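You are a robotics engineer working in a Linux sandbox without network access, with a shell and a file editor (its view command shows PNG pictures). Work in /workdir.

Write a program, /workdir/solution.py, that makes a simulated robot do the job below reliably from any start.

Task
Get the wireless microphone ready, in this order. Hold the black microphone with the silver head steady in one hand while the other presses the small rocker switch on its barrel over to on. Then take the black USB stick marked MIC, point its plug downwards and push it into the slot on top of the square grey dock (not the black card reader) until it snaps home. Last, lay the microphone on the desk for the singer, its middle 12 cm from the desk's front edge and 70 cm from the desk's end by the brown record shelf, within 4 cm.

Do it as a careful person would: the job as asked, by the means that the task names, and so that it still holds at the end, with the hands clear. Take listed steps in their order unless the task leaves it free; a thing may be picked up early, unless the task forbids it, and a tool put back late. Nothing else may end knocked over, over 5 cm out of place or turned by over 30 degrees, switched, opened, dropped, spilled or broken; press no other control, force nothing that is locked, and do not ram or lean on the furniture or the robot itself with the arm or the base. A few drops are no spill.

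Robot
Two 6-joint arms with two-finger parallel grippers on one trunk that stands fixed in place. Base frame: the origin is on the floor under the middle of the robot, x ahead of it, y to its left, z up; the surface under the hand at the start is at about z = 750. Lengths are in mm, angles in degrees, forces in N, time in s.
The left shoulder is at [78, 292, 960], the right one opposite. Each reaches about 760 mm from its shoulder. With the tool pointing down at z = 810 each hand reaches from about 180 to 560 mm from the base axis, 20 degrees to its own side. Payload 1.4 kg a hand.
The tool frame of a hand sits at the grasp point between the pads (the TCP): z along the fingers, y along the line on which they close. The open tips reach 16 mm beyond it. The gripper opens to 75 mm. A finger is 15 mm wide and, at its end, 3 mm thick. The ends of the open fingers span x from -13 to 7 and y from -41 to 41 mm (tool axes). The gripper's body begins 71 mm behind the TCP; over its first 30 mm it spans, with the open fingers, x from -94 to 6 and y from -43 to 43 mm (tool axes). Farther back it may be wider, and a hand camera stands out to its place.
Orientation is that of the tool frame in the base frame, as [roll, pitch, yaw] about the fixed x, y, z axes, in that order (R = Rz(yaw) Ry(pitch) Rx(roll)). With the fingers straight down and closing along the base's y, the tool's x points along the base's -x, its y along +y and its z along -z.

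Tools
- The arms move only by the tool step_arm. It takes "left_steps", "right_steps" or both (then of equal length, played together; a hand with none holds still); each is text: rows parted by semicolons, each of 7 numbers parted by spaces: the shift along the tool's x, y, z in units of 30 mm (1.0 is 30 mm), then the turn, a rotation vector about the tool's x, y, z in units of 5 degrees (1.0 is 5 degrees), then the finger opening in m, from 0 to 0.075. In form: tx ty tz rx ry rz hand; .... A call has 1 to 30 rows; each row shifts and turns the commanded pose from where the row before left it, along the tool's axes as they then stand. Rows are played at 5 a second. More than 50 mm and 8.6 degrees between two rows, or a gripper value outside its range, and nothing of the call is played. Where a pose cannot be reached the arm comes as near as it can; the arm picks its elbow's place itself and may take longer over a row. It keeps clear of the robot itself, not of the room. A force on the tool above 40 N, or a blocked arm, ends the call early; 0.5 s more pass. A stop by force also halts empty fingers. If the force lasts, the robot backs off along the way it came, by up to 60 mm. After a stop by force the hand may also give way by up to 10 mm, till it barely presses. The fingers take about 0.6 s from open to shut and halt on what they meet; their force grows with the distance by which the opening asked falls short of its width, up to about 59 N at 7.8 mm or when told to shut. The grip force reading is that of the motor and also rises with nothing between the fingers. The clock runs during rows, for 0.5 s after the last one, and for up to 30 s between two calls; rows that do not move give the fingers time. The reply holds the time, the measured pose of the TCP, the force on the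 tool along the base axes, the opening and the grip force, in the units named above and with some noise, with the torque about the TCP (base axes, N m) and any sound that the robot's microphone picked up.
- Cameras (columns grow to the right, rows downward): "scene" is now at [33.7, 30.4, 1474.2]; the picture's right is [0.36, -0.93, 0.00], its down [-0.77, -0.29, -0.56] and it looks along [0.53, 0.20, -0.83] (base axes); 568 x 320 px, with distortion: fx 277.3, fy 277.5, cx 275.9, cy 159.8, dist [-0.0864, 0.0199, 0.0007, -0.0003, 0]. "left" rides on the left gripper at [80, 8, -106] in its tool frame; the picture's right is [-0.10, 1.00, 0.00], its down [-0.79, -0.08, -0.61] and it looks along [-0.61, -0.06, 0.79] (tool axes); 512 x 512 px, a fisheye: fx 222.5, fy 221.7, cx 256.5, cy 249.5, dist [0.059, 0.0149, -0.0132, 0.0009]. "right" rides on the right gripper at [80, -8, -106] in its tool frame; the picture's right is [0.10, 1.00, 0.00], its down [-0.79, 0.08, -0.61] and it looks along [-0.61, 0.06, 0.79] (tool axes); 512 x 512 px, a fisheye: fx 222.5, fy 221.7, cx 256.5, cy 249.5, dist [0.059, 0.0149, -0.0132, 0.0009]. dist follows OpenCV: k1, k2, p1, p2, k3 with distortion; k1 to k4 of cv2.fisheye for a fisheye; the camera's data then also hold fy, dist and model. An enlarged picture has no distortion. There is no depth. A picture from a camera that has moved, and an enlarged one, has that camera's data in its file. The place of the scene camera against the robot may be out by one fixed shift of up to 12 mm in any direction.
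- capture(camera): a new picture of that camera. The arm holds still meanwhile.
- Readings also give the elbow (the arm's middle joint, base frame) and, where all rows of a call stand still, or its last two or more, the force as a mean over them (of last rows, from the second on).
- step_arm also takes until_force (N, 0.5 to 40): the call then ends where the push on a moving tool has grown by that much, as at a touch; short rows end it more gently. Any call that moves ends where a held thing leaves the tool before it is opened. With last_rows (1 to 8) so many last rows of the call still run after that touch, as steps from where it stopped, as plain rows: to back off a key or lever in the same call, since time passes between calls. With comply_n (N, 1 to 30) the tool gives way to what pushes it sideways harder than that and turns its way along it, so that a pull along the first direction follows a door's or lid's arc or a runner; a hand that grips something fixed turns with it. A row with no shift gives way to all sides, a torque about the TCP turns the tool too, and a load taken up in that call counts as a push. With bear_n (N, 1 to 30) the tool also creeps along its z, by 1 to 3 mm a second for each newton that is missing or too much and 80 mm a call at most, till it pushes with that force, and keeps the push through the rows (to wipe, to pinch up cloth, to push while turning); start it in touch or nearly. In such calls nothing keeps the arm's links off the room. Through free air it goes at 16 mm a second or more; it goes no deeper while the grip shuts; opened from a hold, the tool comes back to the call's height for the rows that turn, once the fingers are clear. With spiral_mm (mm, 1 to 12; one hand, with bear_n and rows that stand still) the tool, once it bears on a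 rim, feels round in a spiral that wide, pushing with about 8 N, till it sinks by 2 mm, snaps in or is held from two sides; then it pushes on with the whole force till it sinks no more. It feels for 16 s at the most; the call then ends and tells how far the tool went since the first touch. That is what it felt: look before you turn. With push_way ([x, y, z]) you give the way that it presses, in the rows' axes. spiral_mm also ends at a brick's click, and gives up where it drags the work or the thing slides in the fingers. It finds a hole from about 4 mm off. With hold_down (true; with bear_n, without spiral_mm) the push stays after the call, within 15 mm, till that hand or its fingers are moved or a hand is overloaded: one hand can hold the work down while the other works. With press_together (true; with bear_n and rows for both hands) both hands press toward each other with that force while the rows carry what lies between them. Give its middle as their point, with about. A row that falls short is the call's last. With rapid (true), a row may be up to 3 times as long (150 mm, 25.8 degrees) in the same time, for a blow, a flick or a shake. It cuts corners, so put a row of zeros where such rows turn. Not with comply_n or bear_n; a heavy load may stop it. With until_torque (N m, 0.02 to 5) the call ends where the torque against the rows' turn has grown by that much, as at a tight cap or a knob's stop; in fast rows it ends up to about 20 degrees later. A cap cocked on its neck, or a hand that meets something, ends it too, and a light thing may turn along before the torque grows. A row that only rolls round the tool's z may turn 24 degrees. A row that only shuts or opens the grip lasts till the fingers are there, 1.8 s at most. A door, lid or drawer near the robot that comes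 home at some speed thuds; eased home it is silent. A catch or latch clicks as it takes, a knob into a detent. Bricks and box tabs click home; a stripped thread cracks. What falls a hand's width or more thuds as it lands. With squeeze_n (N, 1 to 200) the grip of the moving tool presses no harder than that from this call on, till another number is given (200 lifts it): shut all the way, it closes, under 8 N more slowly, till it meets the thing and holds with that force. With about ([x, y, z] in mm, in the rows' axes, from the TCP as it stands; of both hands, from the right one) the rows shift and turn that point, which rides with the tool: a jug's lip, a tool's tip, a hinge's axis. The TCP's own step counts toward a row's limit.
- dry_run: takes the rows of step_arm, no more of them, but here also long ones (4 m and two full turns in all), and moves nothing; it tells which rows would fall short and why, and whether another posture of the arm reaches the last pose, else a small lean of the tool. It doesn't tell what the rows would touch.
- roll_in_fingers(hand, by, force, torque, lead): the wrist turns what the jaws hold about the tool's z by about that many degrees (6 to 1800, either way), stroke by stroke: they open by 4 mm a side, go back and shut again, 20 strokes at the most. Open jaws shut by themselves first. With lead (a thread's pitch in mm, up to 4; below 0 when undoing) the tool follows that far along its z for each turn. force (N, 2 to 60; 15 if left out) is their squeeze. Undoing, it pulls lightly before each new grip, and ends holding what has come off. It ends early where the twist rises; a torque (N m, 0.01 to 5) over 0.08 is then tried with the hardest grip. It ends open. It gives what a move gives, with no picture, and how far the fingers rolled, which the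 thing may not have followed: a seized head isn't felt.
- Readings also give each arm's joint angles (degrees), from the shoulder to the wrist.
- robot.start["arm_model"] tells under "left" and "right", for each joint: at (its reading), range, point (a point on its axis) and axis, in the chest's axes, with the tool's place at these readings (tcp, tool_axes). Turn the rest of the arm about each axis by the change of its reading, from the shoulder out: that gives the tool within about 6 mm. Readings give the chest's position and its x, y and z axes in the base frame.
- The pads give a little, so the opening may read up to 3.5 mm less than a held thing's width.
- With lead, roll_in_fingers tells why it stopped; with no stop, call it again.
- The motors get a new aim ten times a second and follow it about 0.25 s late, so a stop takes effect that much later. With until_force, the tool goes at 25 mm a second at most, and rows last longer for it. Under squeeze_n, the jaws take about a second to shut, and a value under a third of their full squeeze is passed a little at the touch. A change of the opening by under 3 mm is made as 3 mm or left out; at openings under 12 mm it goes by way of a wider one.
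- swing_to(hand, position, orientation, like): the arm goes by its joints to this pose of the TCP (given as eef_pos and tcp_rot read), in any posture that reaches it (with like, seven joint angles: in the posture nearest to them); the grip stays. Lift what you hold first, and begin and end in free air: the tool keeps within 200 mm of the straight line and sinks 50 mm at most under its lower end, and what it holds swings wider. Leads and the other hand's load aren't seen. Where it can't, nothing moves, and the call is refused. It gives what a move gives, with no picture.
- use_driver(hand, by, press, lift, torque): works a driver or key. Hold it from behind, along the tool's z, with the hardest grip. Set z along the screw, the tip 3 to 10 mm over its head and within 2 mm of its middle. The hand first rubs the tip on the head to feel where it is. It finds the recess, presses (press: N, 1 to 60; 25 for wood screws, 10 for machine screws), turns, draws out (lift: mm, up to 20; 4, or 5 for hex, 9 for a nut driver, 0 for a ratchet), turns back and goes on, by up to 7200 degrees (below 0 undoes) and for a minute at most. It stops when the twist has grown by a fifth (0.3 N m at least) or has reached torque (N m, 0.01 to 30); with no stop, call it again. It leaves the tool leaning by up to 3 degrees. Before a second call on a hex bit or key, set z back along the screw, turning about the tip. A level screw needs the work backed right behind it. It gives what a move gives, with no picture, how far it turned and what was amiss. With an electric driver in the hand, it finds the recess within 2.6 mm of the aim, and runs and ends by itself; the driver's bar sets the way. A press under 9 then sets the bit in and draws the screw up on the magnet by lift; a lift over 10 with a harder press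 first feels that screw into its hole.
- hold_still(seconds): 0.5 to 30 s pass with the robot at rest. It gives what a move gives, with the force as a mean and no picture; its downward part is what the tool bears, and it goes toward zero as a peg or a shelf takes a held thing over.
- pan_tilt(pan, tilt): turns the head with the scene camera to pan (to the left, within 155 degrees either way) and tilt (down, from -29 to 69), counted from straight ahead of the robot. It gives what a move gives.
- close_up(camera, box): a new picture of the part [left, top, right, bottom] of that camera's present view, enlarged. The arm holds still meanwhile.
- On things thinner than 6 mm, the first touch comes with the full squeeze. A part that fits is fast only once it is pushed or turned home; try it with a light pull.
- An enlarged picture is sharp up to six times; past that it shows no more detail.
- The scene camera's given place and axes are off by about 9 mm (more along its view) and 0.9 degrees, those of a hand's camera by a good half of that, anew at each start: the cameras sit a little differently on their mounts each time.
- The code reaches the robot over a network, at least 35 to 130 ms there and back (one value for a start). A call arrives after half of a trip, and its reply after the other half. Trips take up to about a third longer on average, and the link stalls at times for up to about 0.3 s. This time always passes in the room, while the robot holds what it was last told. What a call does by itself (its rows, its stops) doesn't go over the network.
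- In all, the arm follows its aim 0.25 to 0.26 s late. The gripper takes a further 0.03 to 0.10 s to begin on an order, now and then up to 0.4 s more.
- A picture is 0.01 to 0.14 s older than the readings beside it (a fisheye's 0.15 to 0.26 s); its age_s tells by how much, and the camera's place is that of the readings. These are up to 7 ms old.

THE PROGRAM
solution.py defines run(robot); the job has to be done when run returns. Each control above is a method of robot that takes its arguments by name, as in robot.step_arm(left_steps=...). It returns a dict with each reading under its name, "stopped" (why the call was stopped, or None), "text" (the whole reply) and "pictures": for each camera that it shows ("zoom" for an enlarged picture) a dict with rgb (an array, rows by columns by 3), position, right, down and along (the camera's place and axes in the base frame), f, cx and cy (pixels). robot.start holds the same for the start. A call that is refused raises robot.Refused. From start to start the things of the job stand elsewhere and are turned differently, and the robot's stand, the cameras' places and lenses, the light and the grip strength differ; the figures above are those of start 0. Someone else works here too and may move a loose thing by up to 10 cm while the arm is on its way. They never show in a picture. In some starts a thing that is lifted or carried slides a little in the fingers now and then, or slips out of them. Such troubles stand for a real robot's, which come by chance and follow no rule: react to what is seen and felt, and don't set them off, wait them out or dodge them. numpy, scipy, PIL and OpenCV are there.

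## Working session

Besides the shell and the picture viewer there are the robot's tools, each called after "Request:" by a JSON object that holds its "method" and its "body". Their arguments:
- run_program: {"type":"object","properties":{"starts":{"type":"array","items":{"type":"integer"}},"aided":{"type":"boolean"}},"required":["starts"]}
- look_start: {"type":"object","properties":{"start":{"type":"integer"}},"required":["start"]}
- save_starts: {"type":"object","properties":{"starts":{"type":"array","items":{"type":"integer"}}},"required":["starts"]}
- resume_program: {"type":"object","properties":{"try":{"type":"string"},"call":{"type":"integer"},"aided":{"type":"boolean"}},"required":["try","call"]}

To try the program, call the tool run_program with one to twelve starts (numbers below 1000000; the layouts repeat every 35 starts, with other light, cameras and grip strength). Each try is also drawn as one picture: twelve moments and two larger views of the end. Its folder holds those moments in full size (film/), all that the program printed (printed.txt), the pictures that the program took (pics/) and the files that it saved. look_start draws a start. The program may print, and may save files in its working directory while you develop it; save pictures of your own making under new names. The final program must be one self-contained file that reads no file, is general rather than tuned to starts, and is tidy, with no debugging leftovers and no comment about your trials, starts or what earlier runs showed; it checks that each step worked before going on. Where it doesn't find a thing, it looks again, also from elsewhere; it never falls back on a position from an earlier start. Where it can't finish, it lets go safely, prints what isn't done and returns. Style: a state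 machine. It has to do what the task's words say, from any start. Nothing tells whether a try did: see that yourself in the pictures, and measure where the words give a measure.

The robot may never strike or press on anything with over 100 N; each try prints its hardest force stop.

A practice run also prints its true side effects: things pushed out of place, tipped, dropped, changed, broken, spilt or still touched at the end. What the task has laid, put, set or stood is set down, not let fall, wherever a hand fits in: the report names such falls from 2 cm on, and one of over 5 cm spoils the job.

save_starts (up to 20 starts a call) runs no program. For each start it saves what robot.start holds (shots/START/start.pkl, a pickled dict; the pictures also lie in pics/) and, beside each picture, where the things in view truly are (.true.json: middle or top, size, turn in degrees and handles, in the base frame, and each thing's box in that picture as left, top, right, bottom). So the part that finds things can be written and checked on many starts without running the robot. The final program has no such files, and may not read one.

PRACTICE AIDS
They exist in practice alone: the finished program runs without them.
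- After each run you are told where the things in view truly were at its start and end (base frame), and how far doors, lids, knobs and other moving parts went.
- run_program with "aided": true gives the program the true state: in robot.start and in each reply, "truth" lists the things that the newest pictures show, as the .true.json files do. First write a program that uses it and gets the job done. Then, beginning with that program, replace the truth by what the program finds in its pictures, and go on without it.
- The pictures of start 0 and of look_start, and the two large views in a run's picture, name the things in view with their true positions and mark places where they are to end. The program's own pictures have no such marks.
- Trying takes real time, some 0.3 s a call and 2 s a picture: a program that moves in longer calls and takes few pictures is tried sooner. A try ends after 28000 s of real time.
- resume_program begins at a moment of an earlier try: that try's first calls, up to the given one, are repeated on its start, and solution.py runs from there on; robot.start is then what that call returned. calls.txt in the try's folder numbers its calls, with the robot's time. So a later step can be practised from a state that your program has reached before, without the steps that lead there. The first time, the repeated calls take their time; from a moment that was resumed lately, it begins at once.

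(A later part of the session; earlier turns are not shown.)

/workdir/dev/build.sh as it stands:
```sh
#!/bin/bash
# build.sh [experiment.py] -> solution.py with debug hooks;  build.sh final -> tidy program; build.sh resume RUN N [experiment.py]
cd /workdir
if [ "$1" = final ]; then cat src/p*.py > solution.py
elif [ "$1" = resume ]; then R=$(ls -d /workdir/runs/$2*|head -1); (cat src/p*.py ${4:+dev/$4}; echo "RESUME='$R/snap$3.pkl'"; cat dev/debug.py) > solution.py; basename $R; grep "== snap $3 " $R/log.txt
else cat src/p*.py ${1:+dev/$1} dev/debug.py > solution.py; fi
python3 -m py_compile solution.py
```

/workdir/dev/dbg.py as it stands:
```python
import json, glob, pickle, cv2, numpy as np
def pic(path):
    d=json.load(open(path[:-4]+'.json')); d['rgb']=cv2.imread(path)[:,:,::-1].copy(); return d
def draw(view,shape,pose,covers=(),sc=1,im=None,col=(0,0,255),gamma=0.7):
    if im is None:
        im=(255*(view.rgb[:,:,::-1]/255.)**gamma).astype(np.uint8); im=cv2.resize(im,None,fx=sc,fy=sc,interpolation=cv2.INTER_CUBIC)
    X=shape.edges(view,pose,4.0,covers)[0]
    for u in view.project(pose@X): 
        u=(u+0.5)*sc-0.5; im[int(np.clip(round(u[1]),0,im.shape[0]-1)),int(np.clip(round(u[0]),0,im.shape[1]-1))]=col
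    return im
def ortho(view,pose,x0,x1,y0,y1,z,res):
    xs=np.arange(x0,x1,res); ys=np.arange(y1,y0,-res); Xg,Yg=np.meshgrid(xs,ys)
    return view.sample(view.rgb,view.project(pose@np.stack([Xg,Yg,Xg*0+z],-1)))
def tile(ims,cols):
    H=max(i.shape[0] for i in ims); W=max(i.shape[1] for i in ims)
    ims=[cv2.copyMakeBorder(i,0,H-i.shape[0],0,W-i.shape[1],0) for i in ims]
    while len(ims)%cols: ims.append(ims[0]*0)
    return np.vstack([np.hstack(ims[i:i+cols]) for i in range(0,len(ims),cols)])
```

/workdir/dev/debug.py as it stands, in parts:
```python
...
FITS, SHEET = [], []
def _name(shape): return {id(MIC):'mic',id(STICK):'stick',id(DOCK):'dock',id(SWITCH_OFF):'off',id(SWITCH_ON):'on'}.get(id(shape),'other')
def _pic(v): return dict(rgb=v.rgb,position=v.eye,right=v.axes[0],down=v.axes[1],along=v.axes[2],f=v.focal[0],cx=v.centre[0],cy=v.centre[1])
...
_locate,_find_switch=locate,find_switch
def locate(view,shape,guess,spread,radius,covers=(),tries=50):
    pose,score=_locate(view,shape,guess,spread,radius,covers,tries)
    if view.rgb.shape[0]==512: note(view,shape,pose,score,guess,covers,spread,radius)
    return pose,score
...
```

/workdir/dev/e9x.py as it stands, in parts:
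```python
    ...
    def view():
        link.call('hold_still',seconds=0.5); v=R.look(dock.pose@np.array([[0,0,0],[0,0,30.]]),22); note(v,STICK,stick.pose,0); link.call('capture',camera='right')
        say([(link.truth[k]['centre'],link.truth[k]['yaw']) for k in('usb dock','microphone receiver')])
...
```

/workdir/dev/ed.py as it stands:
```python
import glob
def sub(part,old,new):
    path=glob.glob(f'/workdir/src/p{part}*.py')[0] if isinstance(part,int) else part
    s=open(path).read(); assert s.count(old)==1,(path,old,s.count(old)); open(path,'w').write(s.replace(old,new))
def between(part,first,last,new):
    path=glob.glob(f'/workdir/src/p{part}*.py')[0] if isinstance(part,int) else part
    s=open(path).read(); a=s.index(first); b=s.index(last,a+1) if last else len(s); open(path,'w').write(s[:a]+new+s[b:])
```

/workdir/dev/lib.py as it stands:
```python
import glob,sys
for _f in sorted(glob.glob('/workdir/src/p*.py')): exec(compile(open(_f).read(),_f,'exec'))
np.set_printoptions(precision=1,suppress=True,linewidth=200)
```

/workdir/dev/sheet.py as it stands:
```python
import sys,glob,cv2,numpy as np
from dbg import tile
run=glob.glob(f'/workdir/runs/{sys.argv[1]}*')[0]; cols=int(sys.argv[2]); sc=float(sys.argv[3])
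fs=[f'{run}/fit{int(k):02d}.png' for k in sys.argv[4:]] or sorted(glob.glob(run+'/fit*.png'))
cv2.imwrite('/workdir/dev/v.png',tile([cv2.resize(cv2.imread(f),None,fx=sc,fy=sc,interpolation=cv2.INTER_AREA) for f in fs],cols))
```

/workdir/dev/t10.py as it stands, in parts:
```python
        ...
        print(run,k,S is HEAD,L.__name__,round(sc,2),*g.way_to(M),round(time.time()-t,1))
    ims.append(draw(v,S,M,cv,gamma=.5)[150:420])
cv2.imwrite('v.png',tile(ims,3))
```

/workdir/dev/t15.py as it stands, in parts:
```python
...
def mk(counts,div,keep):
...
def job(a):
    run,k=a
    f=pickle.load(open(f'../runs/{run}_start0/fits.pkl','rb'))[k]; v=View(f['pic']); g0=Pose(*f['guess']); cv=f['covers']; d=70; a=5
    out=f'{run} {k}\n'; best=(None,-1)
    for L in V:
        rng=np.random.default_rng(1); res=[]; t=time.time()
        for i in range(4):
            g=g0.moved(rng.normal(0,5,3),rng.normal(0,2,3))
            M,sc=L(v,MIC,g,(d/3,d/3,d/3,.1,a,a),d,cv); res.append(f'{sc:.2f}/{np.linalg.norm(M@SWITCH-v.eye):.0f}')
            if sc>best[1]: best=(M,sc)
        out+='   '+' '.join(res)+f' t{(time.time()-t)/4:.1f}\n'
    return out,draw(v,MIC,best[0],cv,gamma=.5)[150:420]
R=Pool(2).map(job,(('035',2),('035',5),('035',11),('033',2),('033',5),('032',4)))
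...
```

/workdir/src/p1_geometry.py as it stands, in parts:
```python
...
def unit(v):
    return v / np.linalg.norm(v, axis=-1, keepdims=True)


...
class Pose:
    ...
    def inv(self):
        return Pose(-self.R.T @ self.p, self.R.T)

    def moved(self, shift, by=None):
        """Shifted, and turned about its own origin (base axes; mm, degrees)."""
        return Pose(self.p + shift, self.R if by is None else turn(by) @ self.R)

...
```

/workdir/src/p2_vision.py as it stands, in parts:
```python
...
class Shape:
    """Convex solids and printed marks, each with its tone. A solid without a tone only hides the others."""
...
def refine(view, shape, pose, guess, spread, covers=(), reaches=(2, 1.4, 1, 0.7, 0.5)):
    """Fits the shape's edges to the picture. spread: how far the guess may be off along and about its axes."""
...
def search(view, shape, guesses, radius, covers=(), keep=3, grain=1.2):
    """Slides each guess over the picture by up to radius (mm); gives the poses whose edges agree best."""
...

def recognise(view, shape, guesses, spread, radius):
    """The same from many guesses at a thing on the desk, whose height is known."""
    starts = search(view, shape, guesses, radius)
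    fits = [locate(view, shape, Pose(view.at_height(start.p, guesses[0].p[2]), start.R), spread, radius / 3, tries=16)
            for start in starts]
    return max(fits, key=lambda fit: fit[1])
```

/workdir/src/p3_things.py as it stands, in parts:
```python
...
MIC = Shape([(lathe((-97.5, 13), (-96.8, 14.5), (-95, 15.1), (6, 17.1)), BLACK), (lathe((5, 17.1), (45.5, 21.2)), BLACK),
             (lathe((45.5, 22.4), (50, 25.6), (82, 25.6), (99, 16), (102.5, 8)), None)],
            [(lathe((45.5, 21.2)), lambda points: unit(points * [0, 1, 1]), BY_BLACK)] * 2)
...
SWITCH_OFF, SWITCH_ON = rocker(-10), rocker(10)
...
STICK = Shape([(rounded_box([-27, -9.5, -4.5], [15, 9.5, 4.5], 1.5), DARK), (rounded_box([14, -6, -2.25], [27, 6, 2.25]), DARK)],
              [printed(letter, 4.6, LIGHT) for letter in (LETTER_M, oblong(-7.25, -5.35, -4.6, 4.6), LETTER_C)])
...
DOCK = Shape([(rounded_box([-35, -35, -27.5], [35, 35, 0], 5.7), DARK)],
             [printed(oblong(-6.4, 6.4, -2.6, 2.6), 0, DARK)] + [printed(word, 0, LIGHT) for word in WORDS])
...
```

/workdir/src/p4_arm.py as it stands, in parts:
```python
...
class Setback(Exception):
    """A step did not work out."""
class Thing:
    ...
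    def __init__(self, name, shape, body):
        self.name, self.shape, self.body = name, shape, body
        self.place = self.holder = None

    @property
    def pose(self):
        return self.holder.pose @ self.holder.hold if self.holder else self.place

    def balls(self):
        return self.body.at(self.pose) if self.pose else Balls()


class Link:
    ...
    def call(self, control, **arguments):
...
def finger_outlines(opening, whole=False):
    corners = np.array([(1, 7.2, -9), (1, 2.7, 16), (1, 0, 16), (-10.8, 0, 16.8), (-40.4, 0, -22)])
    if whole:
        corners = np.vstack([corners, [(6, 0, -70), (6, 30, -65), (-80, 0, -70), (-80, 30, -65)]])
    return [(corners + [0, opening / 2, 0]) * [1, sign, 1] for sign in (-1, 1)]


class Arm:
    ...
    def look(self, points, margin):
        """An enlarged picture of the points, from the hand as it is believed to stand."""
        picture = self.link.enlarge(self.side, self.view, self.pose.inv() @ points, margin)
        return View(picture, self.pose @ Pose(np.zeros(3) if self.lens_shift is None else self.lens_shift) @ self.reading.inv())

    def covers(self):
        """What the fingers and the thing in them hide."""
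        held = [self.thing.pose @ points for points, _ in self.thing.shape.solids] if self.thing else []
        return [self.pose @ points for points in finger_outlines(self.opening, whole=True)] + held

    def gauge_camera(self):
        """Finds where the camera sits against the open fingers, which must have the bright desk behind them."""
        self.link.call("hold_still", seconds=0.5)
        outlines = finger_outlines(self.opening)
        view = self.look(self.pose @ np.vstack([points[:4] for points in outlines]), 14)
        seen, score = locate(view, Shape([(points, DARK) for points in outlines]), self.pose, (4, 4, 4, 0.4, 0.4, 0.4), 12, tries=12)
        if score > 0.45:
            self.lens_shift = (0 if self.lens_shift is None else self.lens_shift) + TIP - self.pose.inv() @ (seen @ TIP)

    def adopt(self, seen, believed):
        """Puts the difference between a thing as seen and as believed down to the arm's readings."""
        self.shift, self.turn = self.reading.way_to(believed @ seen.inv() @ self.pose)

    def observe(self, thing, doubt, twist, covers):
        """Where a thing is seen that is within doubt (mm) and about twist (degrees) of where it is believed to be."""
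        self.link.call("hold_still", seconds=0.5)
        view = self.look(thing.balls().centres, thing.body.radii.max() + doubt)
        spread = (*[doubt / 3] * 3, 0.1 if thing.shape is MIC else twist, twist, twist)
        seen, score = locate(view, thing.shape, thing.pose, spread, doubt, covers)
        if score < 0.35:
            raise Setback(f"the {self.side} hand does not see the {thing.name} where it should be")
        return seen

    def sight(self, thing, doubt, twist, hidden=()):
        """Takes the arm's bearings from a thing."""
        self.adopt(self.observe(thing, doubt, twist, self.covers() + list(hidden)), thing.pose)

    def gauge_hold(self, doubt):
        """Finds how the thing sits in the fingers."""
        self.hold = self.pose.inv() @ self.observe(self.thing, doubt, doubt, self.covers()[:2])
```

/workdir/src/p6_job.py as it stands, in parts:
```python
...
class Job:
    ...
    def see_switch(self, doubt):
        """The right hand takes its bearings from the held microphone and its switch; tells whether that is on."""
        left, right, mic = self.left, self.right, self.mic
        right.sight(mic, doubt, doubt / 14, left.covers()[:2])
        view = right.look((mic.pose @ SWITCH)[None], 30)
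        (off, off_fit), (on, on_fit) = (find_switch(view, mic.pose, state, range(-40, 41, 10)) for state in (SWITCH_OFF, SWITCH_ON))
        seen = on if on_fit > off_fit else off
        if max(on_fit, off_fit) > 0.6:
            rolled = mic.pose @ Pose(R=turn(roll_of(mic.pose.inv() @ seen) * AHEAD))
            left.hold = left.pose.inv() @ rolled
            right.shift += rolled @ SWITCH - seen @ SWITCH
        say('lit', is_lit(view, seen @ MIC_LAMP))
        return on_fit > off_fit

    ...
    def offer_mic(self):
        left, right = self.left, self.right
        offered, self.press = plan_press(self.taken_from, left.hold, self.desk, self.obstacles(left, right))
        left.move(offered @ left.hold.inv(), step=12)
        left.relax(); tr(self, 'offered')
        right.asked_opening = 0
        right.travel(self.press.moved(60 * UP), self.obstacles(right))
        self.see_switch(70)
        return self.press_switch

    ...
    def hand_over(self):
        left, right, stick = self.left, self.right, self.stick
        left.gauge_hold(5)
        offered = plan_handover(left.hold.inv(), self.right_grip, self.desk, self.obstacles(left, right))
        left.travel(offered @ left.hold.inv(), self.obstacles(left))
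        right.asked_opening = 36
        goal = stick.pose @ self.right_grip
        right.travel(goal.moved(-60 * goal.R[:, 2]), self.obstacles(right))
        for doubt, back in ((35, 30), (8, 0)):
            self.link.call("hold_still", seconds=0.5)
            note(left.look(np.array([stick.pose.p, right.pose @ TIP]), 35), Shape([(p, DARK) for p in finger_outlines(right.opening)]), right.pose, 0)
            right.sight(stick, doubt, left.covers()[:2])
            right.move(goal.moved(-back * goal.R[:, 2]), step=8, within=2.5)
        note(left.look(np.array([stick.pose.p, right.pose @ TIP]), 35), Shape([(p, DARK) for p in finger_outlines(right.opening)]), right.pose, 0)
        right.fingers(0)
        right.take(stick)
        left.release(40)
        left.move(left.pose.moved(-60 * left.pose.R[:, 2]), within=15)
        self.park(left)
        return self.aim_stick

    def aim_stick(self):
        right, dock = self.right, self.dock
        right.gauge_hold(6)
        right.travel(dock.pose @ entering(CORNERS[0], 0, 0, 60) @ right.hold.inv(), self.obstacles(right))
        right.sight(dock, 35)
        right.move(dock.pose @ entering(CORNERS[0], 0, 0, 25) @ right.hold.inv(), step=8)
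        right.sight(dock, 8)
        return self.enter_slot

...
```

View /workdir/dev/v.png

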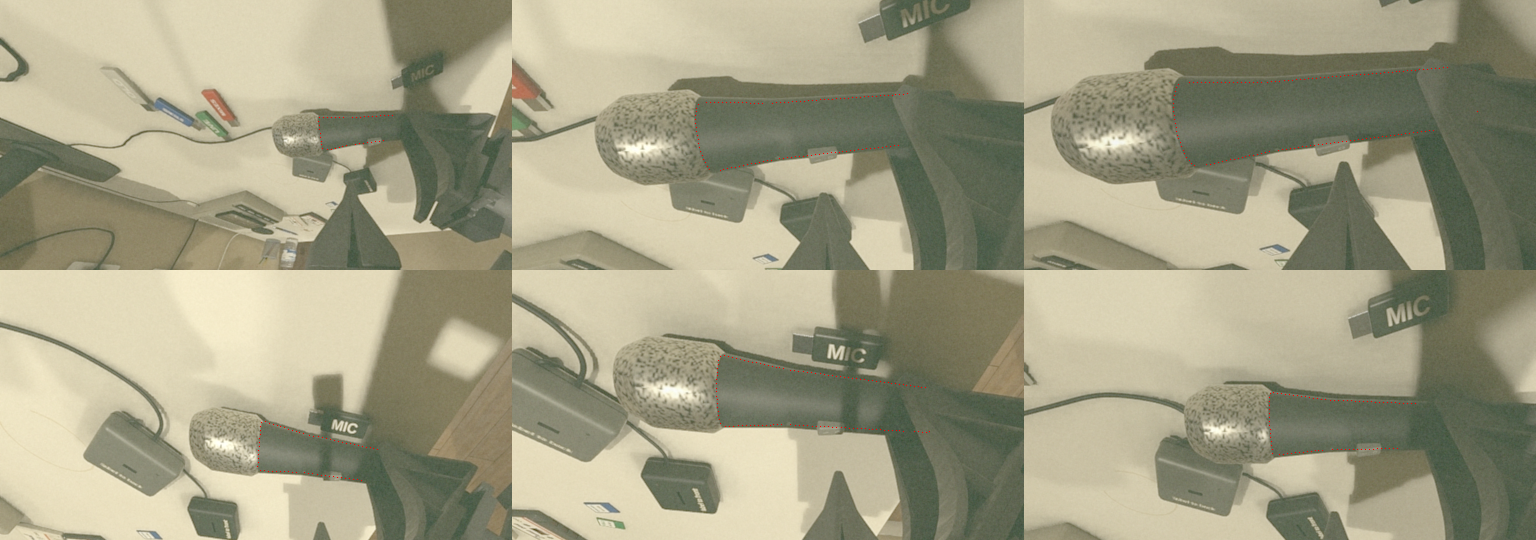

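```bash
cd /workdir/dev && python3 - <<'EOF'
s=open('t15.py').read()
a=s.index('def mk'); b=s.index('def job')
s=s[:a]+'''def mk(counts,div,bands):
  def locate2(view, shape, guess, spread, radius, covers=()):
    dice = np.random.default_rng(0)
    best, score = guess, -1.0
    for share, count,nb in zip((1.0,0.35,0.12),counts,bands):
        centre=best; reach=radius*share
        for band in np.split(np.linspace(-reach, reach, count*nb),nb):
            turns = dice.uniform(-1.7, 1.7, (count, 3)) * spread[3:] * share @ guess.R.T
            turns[0]=0
            guesses = [centre.moved(depth*unit(centre.p - view.eye), by) for depth, by in zip(band, turns)]
            start,=search(view, shape, guesses, reach+2, covers, keep=1,grain=np.clip(reach/div,0.7,2.5))
            pose, fit = refine(view, shape, start, guess, spread, covers)
            if fit > score:
                best, score = pose, fit
    return best, score
  return locate2
V=[mk((12,10,8),30,(9,4,2)),mk((12,10,8),50,(9,4,2)),mk((8,8,8),40,(14,4,2)),mk((16,10,8),40,(7,3,1))]
'''+s[b:]
s=s.replace("d=70; a=5","d=70; a=5; S=Shape(MIC.solids+[(g0.inv()@c,None) for c in cv[2:]],MIC.marks); cv=cv[:2]").replace('L(v,MIC','L(v,S').replace('draw(v,MIC','draw(v,S')
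open('t15.py','w').write(s)
EOF
OMP_NUM_THREADS=1 OPENBLAS_NUM_THREADS=1 python3 t15.py
```

```text
035 2
   0.60/203 0.70/216 0.93/229 0.74/218 t2.5
   0.74/219 0.70/216 0.93/228 0.74/218 t2.9
   0.74/219 0.92/228 0.93/229 0.72/217 t2.4
   0.75/221 0.59/194 0.93/229 0.72/218 t2.1
035 5
   0.89/195 0.89/193 0.89/194 0.89/194 t2.5
   0.89/194 0.89/194 0.89/194 0.90/194 t2.9
   0.89/195 0.89/193 0.89/194 0.89/194 t3.1
   0.89/194 0.89/193 0.89/194 0.89/194 t2.1
035 11
   0.89/176 0.90/176 0.89/176 0.89/176 t3.4
   0.89/176 0.90/176 0.89/176 0.89/176 t3.1
   0.89/176 0.90/175 0.89/175 0.89/175 t2.2
   0.88/176 0.90/176 0.89/175 0.89/176 t1.8
033 2
   0.60/229 0.53/209 0.58/218 0.59/217 t3.4
   0.63/233 0.57/214 0.58/215 0.59/218 t2.8
   0.61/219 0.59/226 0.58/225 0.57/209 t2.2
   0.60/229 0.59/216 0.57/213 0.59/217 t1.8
033 5
   0.62/204 0.62/204 0.61/207 0.62/204 t1.8
   0.63/205 0.60/200 0.54/193 0.58/198 t3.3
   0.63/209 0.55/193 0.60/208 0.65/208 t2.5
   0.62/208 0.55/193 0.54/194 0.56/193 t1.9
032 4
   0.79/231 0.78/228 0.78/227 0.81/227 t1.8
   0.78/229 0.79/228 0.78/225 0.81/228 t2.8
   0.79/232 0.79/229 0.77/223 0.81/228 t2.6
   0.78/227 0.79/229 0.77/226 0.74/219 t1.9
```

```bash
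cd /workdir/dev && cat > /tmp/ed1.py <<'EOF'
from ed import *
between(2,'def locate(','def recognise','''def locate(view, shape, guess, spread, radius, covers=(), tries=14):
    """The pose near the guess that fits the picture best, and the share of its edges that were found. Each band of
    distances from the camera gets its own try."""
    dice = np.random.default_rng(0)
    best, score = guess, -1.0
    for share in (1.0, 0.4, 0.15):
        centre, reach = best, radius * share
        for band in np.linspace(-reach, reach, tries * max(2, int(reach / 6))).reshape(-1, tries):
            turns = dice.uniform(-1.7, 1.7, (tries, 3)) * spread[3:] * share @ guess.R.T
            guesses = [centre.moved(depth * unit(centre.p - view.eye), by) for depth, by in zip(band, turns)]
            start, = search(view, shape, guesses, reach + 2, covers, keep=1, grain=max(0.7, reach / 40))
            pose, fit = refine(view, shape, start, guess, spread, covers)
            if fit > score:
                best, score = pose, fit
    return best, score


''')
sub(2,'radius / 3, tries=16)','radius / 3, tries=6)')
sub(4,'12, tries=12)','12, tries=4)')
between(4,'    def observe','    def gauge_hold','''    def observe(self, thing, doubt, twist, covers):
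        """Where a thing is seen that is within doubt (mm) and about twist (degrees) of where it is believed to be."""
        self.link.call("hold_still", seconds=0.5)
        shape, holder = thing.shape, thing.holder
        if holder and holder is not self:
            fingers = [(holder.hold.inv() @ points, None) for points in finger_outlines(holder.opening, whole=True)]
            shape = Shape(shape.solids + fingers, shape.marks)
        view = self.look(thing.pose @ thing.landmarks, 12 + doubt)
        spread = (*[doubt / 3] * 3, 0.1 if thing.shape is MIC else twist, twist, twist)
        seen, score = locate(view, shape, thing.pose, spread, doubt, covers)
        if score < 0.35:
            raise Setback(f"the {self.side} hand does not see the {thing.name} where it should be")
        return seen

    def sight(self, thing, doubt, twist):
        """Takes the arm's bearings from a thing."""
        self.adopt(self.observe(thing, doubt, twist, self.covers()), thing.pose)

''')
sub(4,'''        self.place = self.holder = None

''','''        self.place = self.holder = None

    @property
    def landmarks(self):
        """The points that a picture of it should take in: those of its fitted parts that no fingers hide."""
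        points = np.vstack([points for points, tone in self.shape.solids if tone])
        return points[points[:, 0] > -60] if self.holder else points

''')
sub(6,'right.sight(mic, doubt, doubt / 14, left.covers()[:2])','right.sight(mic, doubt, doubt / 14)')
sub(6,'self.see_switch(70)','right.sight(self.mic, 70, 5)\n        self.see_switch(40)')
sub(6,'right.sight(stick, doubt, left.covers()[:2])','right.sight(stick, doubt, doubt / 8)')
sub(6,'right.sight(dock, 35)','right.sight(dock, 35, 4)')
sub(6,'right.sight(dock, 8)','right.sight(dock, 8, 1)')
sub('debug.py','''def locate(view,shape,guess,spread,radius,covers=(),tries=50):
    pose,score=_locate(view,shape,guess,spread,radius,covers,tries)''','''def locate(view,shape,guess,spread,radius,covers=(),**k):
    pose,score=_locate(view,shape,guess,spread,radius,covers,**k)''')
sub('debug.py',"def _name(shape): return {id(MIC):'mic',id(STICK):'stick',id(DOCK):'dock',id(SWITCH_OFF):'off',id(SWITCH_ON):'on'}.get(id(shape),'other')","def _name(shape): return {id(S.solids[0]):n for S,n in ((MIC,'mic'),(STICK,'stick'),(DOCK,'dock'),(SWITCH_OFF,'off'),(SWITCH_ON,'on'))}.get(id(shape.solids[0]),'other')")
EOF
PYTHONPATH=. python3 /tmp/ed1.py && cd .. && dev/build.sh resume 035 1
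```

```text
035_start0
== snap 1 offer_mic call 36 t 69.6
```

Request:
{"method": "resume_program", "body": {"try": "035_start0", "call": 36, "aided": true}}

```text
start 0: the program ran to its end; ended at 152 s after 52 calls; force stops 0; side effects: none; picture: runs/036_start0/film.png
truly, at the start (base frame, mm): wireless microphone middle [557.0, 137.0, 772.0], turned -135.0 degrees; microphone switch middle [552.0, 159.0, 787.0], turned to -10.0 degrees (shut -10.0, open 10.0); usb dock middle [638.0, -63.0, 766.0], turned 92.0 degrees; desk front top [173.0, -315.0, 750.0], turned -135.0 degrees; pitch wheel middle [417.0, -368.0, 790.0], turned to -0.0 degrees (shut -40.0, open 40.0); modulation wheel middle [396.0, -389.0, 790.0], turned to -0.0 degrees (shut 0.0, open 80.0); volume slider middle [374.0, -412.0, 813.0], slid to 22.0 (shut 0.0, open 44.0); octave down button middle [461.0, -409.0, 807.0], slid to -0.0 (shut 0.0, open 2.0); octave up button middle [440.0, -431.0, 807.0], slid to -0.0 (shut 0.0, open 2.0); first octave c key middle [358.0, -442.0, 799.0], turned to -0.0 degrees (shut 0.0, open 3.0); midi keyboard power switch middle [418.0, -454.0, 808.0], turned to 10.0 degrees (shut -10.0, open 10.0); first octave d key middle [341.0, -462.0, 799.0], turned to -0.0 degrees (shut 0.0, open 3.0); first octave c sharp key middle [373.0, -473.0, 804.0], turned to -0.0 degrees (shut 0.0, open 3.0); first octave e key middle [322.0, -480.0, 799.0], turned to -0.0 degrees (shut 0.0, open 3.0); first octave d sharp key middle [353.0, -494.0, 804.0], turned to -0.0 degrees (shut 0.0, open 3.0); first octave f key middle [307.0, -493.0, 799.0], turned to -0.0 degrees (shut 0.0, open 3.0)
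truly, at the end (base frame, mm): wireless microphone middle [571.0, 139.0, 772.0], turned -2.0 degrees; microphone switch middle [559.0, 160.0, 787.0], turned to 10.0 degrees (shut -10.0, open 10.0); usb dock middle [638.0, -63.0, 766.0], turned 92.0 degrees; desk front top [173.0, -315.0, 750.0], turned -135.0 degrees; first octave b key middle [254.0, -548.0, 799.0], turned to -0.0 degrees (shut 0.0, open 3.0); first octave a key middle [273.0, -531.0, 799.0], turned to -0.0 degrees (shut 0.0, open 3.0); second octave c key middle [242.0, -563.0, 799.0], turned to -0.0 degrees (shut 0.0, open 3.0); first octave g key middle [291.0, -512.0, 799.0], turned to -0.0 degrees (shut 0.0, open 3.0); first octave a sharp key middle [286.0, -564.0, 804.0], turned to -0.0 degrees (shut 0.0, open 3.0); first octave g sharp key middle [305.0, -544.0, 804.0], turned to -0.0 degrees (shut 0.0, open 3.0); second octave d key middle [224.0, -583.0, 799.0], turned to -0.0 degrees (shut 0.0, open 3.0); first octave f key middle [307.0, -493.0, 799.0], turned to -0.0 degrees (shut 0.0, open 3.0); second octave c sharp key middle [257.0, -594.0, 804.0], turned to -0.0 degrees (shut 0.0, open 3.0); first octave f sharp key middle [324.0, -524.0, 804.0], turned to -0.0 degrees (shut 0.0, open 3.0); first octave e key middle [322.0, -480.0, 799.0], turned to -0.0 degrees (shut 0.0, open 3.0); second octave e key middle [205.0, -601.0, 799.0], turned to -0.0 degrees (shut 0.0, open 3.0)
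truly, parts that move: microphone switch turns from -10 (shut) to 10 (open) degrees: -10 at the start, -10 to 10 on the way, 10 at the end; pitch wheel turns from -40 (shut) to 40 (open) degrees: -0 at the start, -0 to -0 on the way, -0 at the end; modulation wheel turns from 0 (shut) to 80 (open) degrees: -0 at the start, -0 to -0 on the way, -0 at the end; volume slider slides from 0 (shut) to 44 (open) mm: 22 at the start, 22 to 22 on the way, 22 at the end; octave down button slides from 0 (shut) to 2 (open) mm: -0 at the start, -0 to -0 on the way, -0 at the end; octave up button slides from 0 (shut) to 2 (open) mm: -0 at the start, -0 to -0 on the way, -0 at the end; first octave c key turns from 0 (shut) to 3 (open) degrees: -0 at the start, -0 to -0 on the way, -0 at the end; midi keyboard power switch turns from -10 (shut) to 10 (open) degrees: 10 at the start, 10 to 10 on the way, 10 at the end
```

```bash
cd /workdir && cut -c1-230 runs/036_start0/log.txt; cd dev; python3 sheet.py 036 4 0.7
```

```text
== snap 0 offer_mic call 36 t 69.7
37 74.7 l n17  [482.2, 37.7, 794.6] [-177.8, 58.5, 113.2] F[1.7, 1.1, -0.8] o30.6/58.8 
38 75.9 l n3  [483.9, 38.2, 795.3] [-179.1, 58.2, 112.3] F[0.2, 0.9, -3.8] o30.6/59.4 
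39 77.1 l n3  [485.9, 36.0, 796.8] [179.9, 58.4, 111.5] F[1.6, 0.2, -4.5] o30.6/58.9 
40 78.2 l n3  [485.5, 35.7, 796.2] [-179.8, 58.3, 111.8] F[2.9, -0.8, -2.2] o30.6/58.7 
# offered true [512.0, -26.0, 796.0] tilt 82 roll -11 yaw -70 sw [554.0, 161.0, 818.0] -10.0 | believed [509.2 -53.7 807.6] pitch 12 roll -1 yaw -67 sw [499.9 -30.7 821.8]
42 83.7 r n24  [494.2, -38.6, 904.2] [-180.0, 20.3, -162.6] F[-5.3, -4.1, -1.8] o0.0/43.6 
   fit 0 mic 0.93 [ 12.3  30.8 -24. ] [2.2 1.  0.5]
   fit 1 mic 0.86 [-1.4  0.4  1.8] [1.6 0.9 1.3]
   fit 2 off 0.88 [-0.5  1.4 -0.3] [-4.8 11.7 -2.6]
   fit 3 on 0.68 [-2.4  1.6 -1.7] [-9.2 21.9 -4.9]
# lit False
== snap 1 press_switch call 47 t 89.0
48 95.1 r n14  [512.3, -12.4, 840.9] [175.6, 19.4, -162.9] F[-6.2, -4.2, 0.0] o0.0/43.3 
   fit 4 mic 0.87 [-0.7  1.   6.3] [0.5 0.3 0.2]
   fit 5 off 0.88 [-0.7  1.2 -0.1] [-0.9  2.3 -0.5]
   fit 6 on 0.65 [-2.2  1.1 -2.1] [-6.1 14.5 -3.2]
# lit False
52 99.7 r n4  [511.9, -11.4, 832.5] [175.2, 19.3, -162.5] F[2.7, 2.5, 1.3] o0.0/43.8 
   fit 7 mic 0.92 [-0.3 -0.3  1.2] [ 0.2  0.1 -0.1]
   fit 8 off 0.85 [-0.4  0.5 -0.4] [ 0.3 -0.7  0.2]
   fit 9 on 0.77 [-2.3  0.6 -2.4] [-5.8 13.6 -3. ]
# lit False
56 103.2 r n2  [510.8, -10.4, 831.3] [175.3, 19.2, -162.3] F[-2.7, -2.4, 1.1] o0.0/43.6 
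   fit 10 mic 0.91 [-0.3  0.8  0.3] [0. 0. 0.]
   fit 11 off 0.85 [-0.3  0.5 -0.3] [ 0.1 -0.2  0. ]
   fit 12 on 0.78 [-2.2  0.6 -2.3] [-5.9 14.  -3.1]
# lit False
# tip [ 2.9 -1.5  6.4]
60 107.7 r n7  [511.0, -8.5, 822.7] [174.7, 19.8, -162.8] F[1.9, 1.5, 2.2] o0.0/43.5 
61 108.7 l n2  [482.5, 38.2, 792.7] [-178.6, 57.3, 113.2] F[-0.2, -0.3, -2.3] o30.6/58.7 
# 0.0 [ 1.   0.7 -1.5] [-1.   2.2 -4.4] -9.6 [504.0, -1.0, 801.0] 88 
63 109.7 l n2  [482.6, 38.6, 792.4] [-178.6, 57.1, 113.3] F[-0.2, 0.1, -2.9] o30.6/59.2 
# 0.7 [ 0.8  0.6 -3.1] [-0.7  2.6 -4.9] -9.7 [504.0, -1.0, 800.0] 90 
65 110.8 l n2  [482.0, 38.6, 792.0] [-178.7, 57.2, 113.2] F[0.0, -0.2, -1.9] o30.6/59.4 ['heard: click']
# 1.4 [-0.6 -0.8 -8.5] [-1.4  2.6 -5.2] 10.0 [504.0, -2.0, 797.0] 92 heard: click
68 112.5 l n4  [481.5, 38.4, 791.7] [-178.5, 57.1, 113.3] F[0.2, 1.2, -0.8] o30.6/58.8 
69 114.2 r n6  [507.7, -7.3, 844.3] [174.9, 19.2, -162.9] F[1.1, -0.5, -1.3] o0.0/43.3 
   fit 14 mic 0.36 [-5.1 -3.1 -6.1] [ 0.1  0.  -0.1]
   fit 15 off 0.68 [ 1.3 -3.1  0.6] [-7.8 18.2 -3.7]
   fit 16 on 0.77 [ 2.5 -2.3  2.1] [-2.   4.7 -1. ]
# lit False
== snap 2 return_mic call 72 t 115.3
73 118.7 r n6  [505.1, -15.2, 891.9] [174.5, 19.4, -162.8] F[0.3, 1.4, -2.2] o0.0/43.1 
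74 124.3 r n25  [231.9, -499.6, 1030.8] [-179.5, 0.2, -179.8] F[3.7, -1.8, 1.3] o0.0/43.2 
75 128.3 l n17  [537.2, 202.3, 798.3] [145.3, 54.1, 85.2] F[-3.8, -0.9, -0.5] o30.6/59.7 
76 130.1 l n6  [543.0, 200.1, 791.8] [145.9, 48.5, 84.8] F[-4.3, 1.1, 2.0] o30.6/59.1 
77 131.7 l n5  [543.8, 200.8, 789.8] [146.2, 47.6, 85.1] F[-4.2, 0.0, 1.8] o30.6/58.9 
78 133.2 l n5  [543.3, 202.1, 786.9] [146.7, 47.3, 85.7] F[-3.3, 0.3, 2.8] o30.6/59.2 
79 134.6 l n4  [541.5, 202.9, 784.5] [147.7, 47.0, 86.6] F[0.9, -0.5, 2.3] o30.6/58.8 
80 135.9 l n4  [540.6, 203.9, 783.6] [148.3, 47.1, 87.4] F[-0.1, 0.1, 3.2] o30.6/58.9 
81 137.9 l n7  [542.2, 204.6, 778.4] [147.4, 47.1, 86.5] F[-1.6, 0.3, 3.7] o30.6/58.5 
82 139.7 l n6  [541.8, 203.9, 776.8] [147.7, 47.1, 86.9] F[-0.9, 0.7, 3.6] o30.6/58.9 
83 141.3 l n5  [542.7, 205.7, 778.3] [147.5, 47.1, 86.8] F[-2.4, -0.7, 2.5] o30.6/58.7 
84 143.0 l n5  [542.7, 205.5, 778.3] [147.5, 47.1, 86.8] F[-1.3, -0.1, 0.7] o34.5/0.1 
85 144.8 l n5  [542.7, 205.6, 778.3] [147.5, 47.1, 86.8] F[-1.0, -0.5, 1.2] o60.5/0.0 
86 146.8 l n7  [546.5, 206.7, 848.9] [146.5, 47.2, 86.2] F[-0.2, -1.8, -2.9] o60.5/0.1 
87 151.6 l n21  [252.8, 472.0, 1028.6] [-179.9, 0.7, -179.9] F[0.5, -0.3, -1.8] o60.5/0.0 
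```

```bash
cd /workdir/dev; python3 sheet.py 036 4 0.7 11 13 14 16
```

```text
(no output)
```

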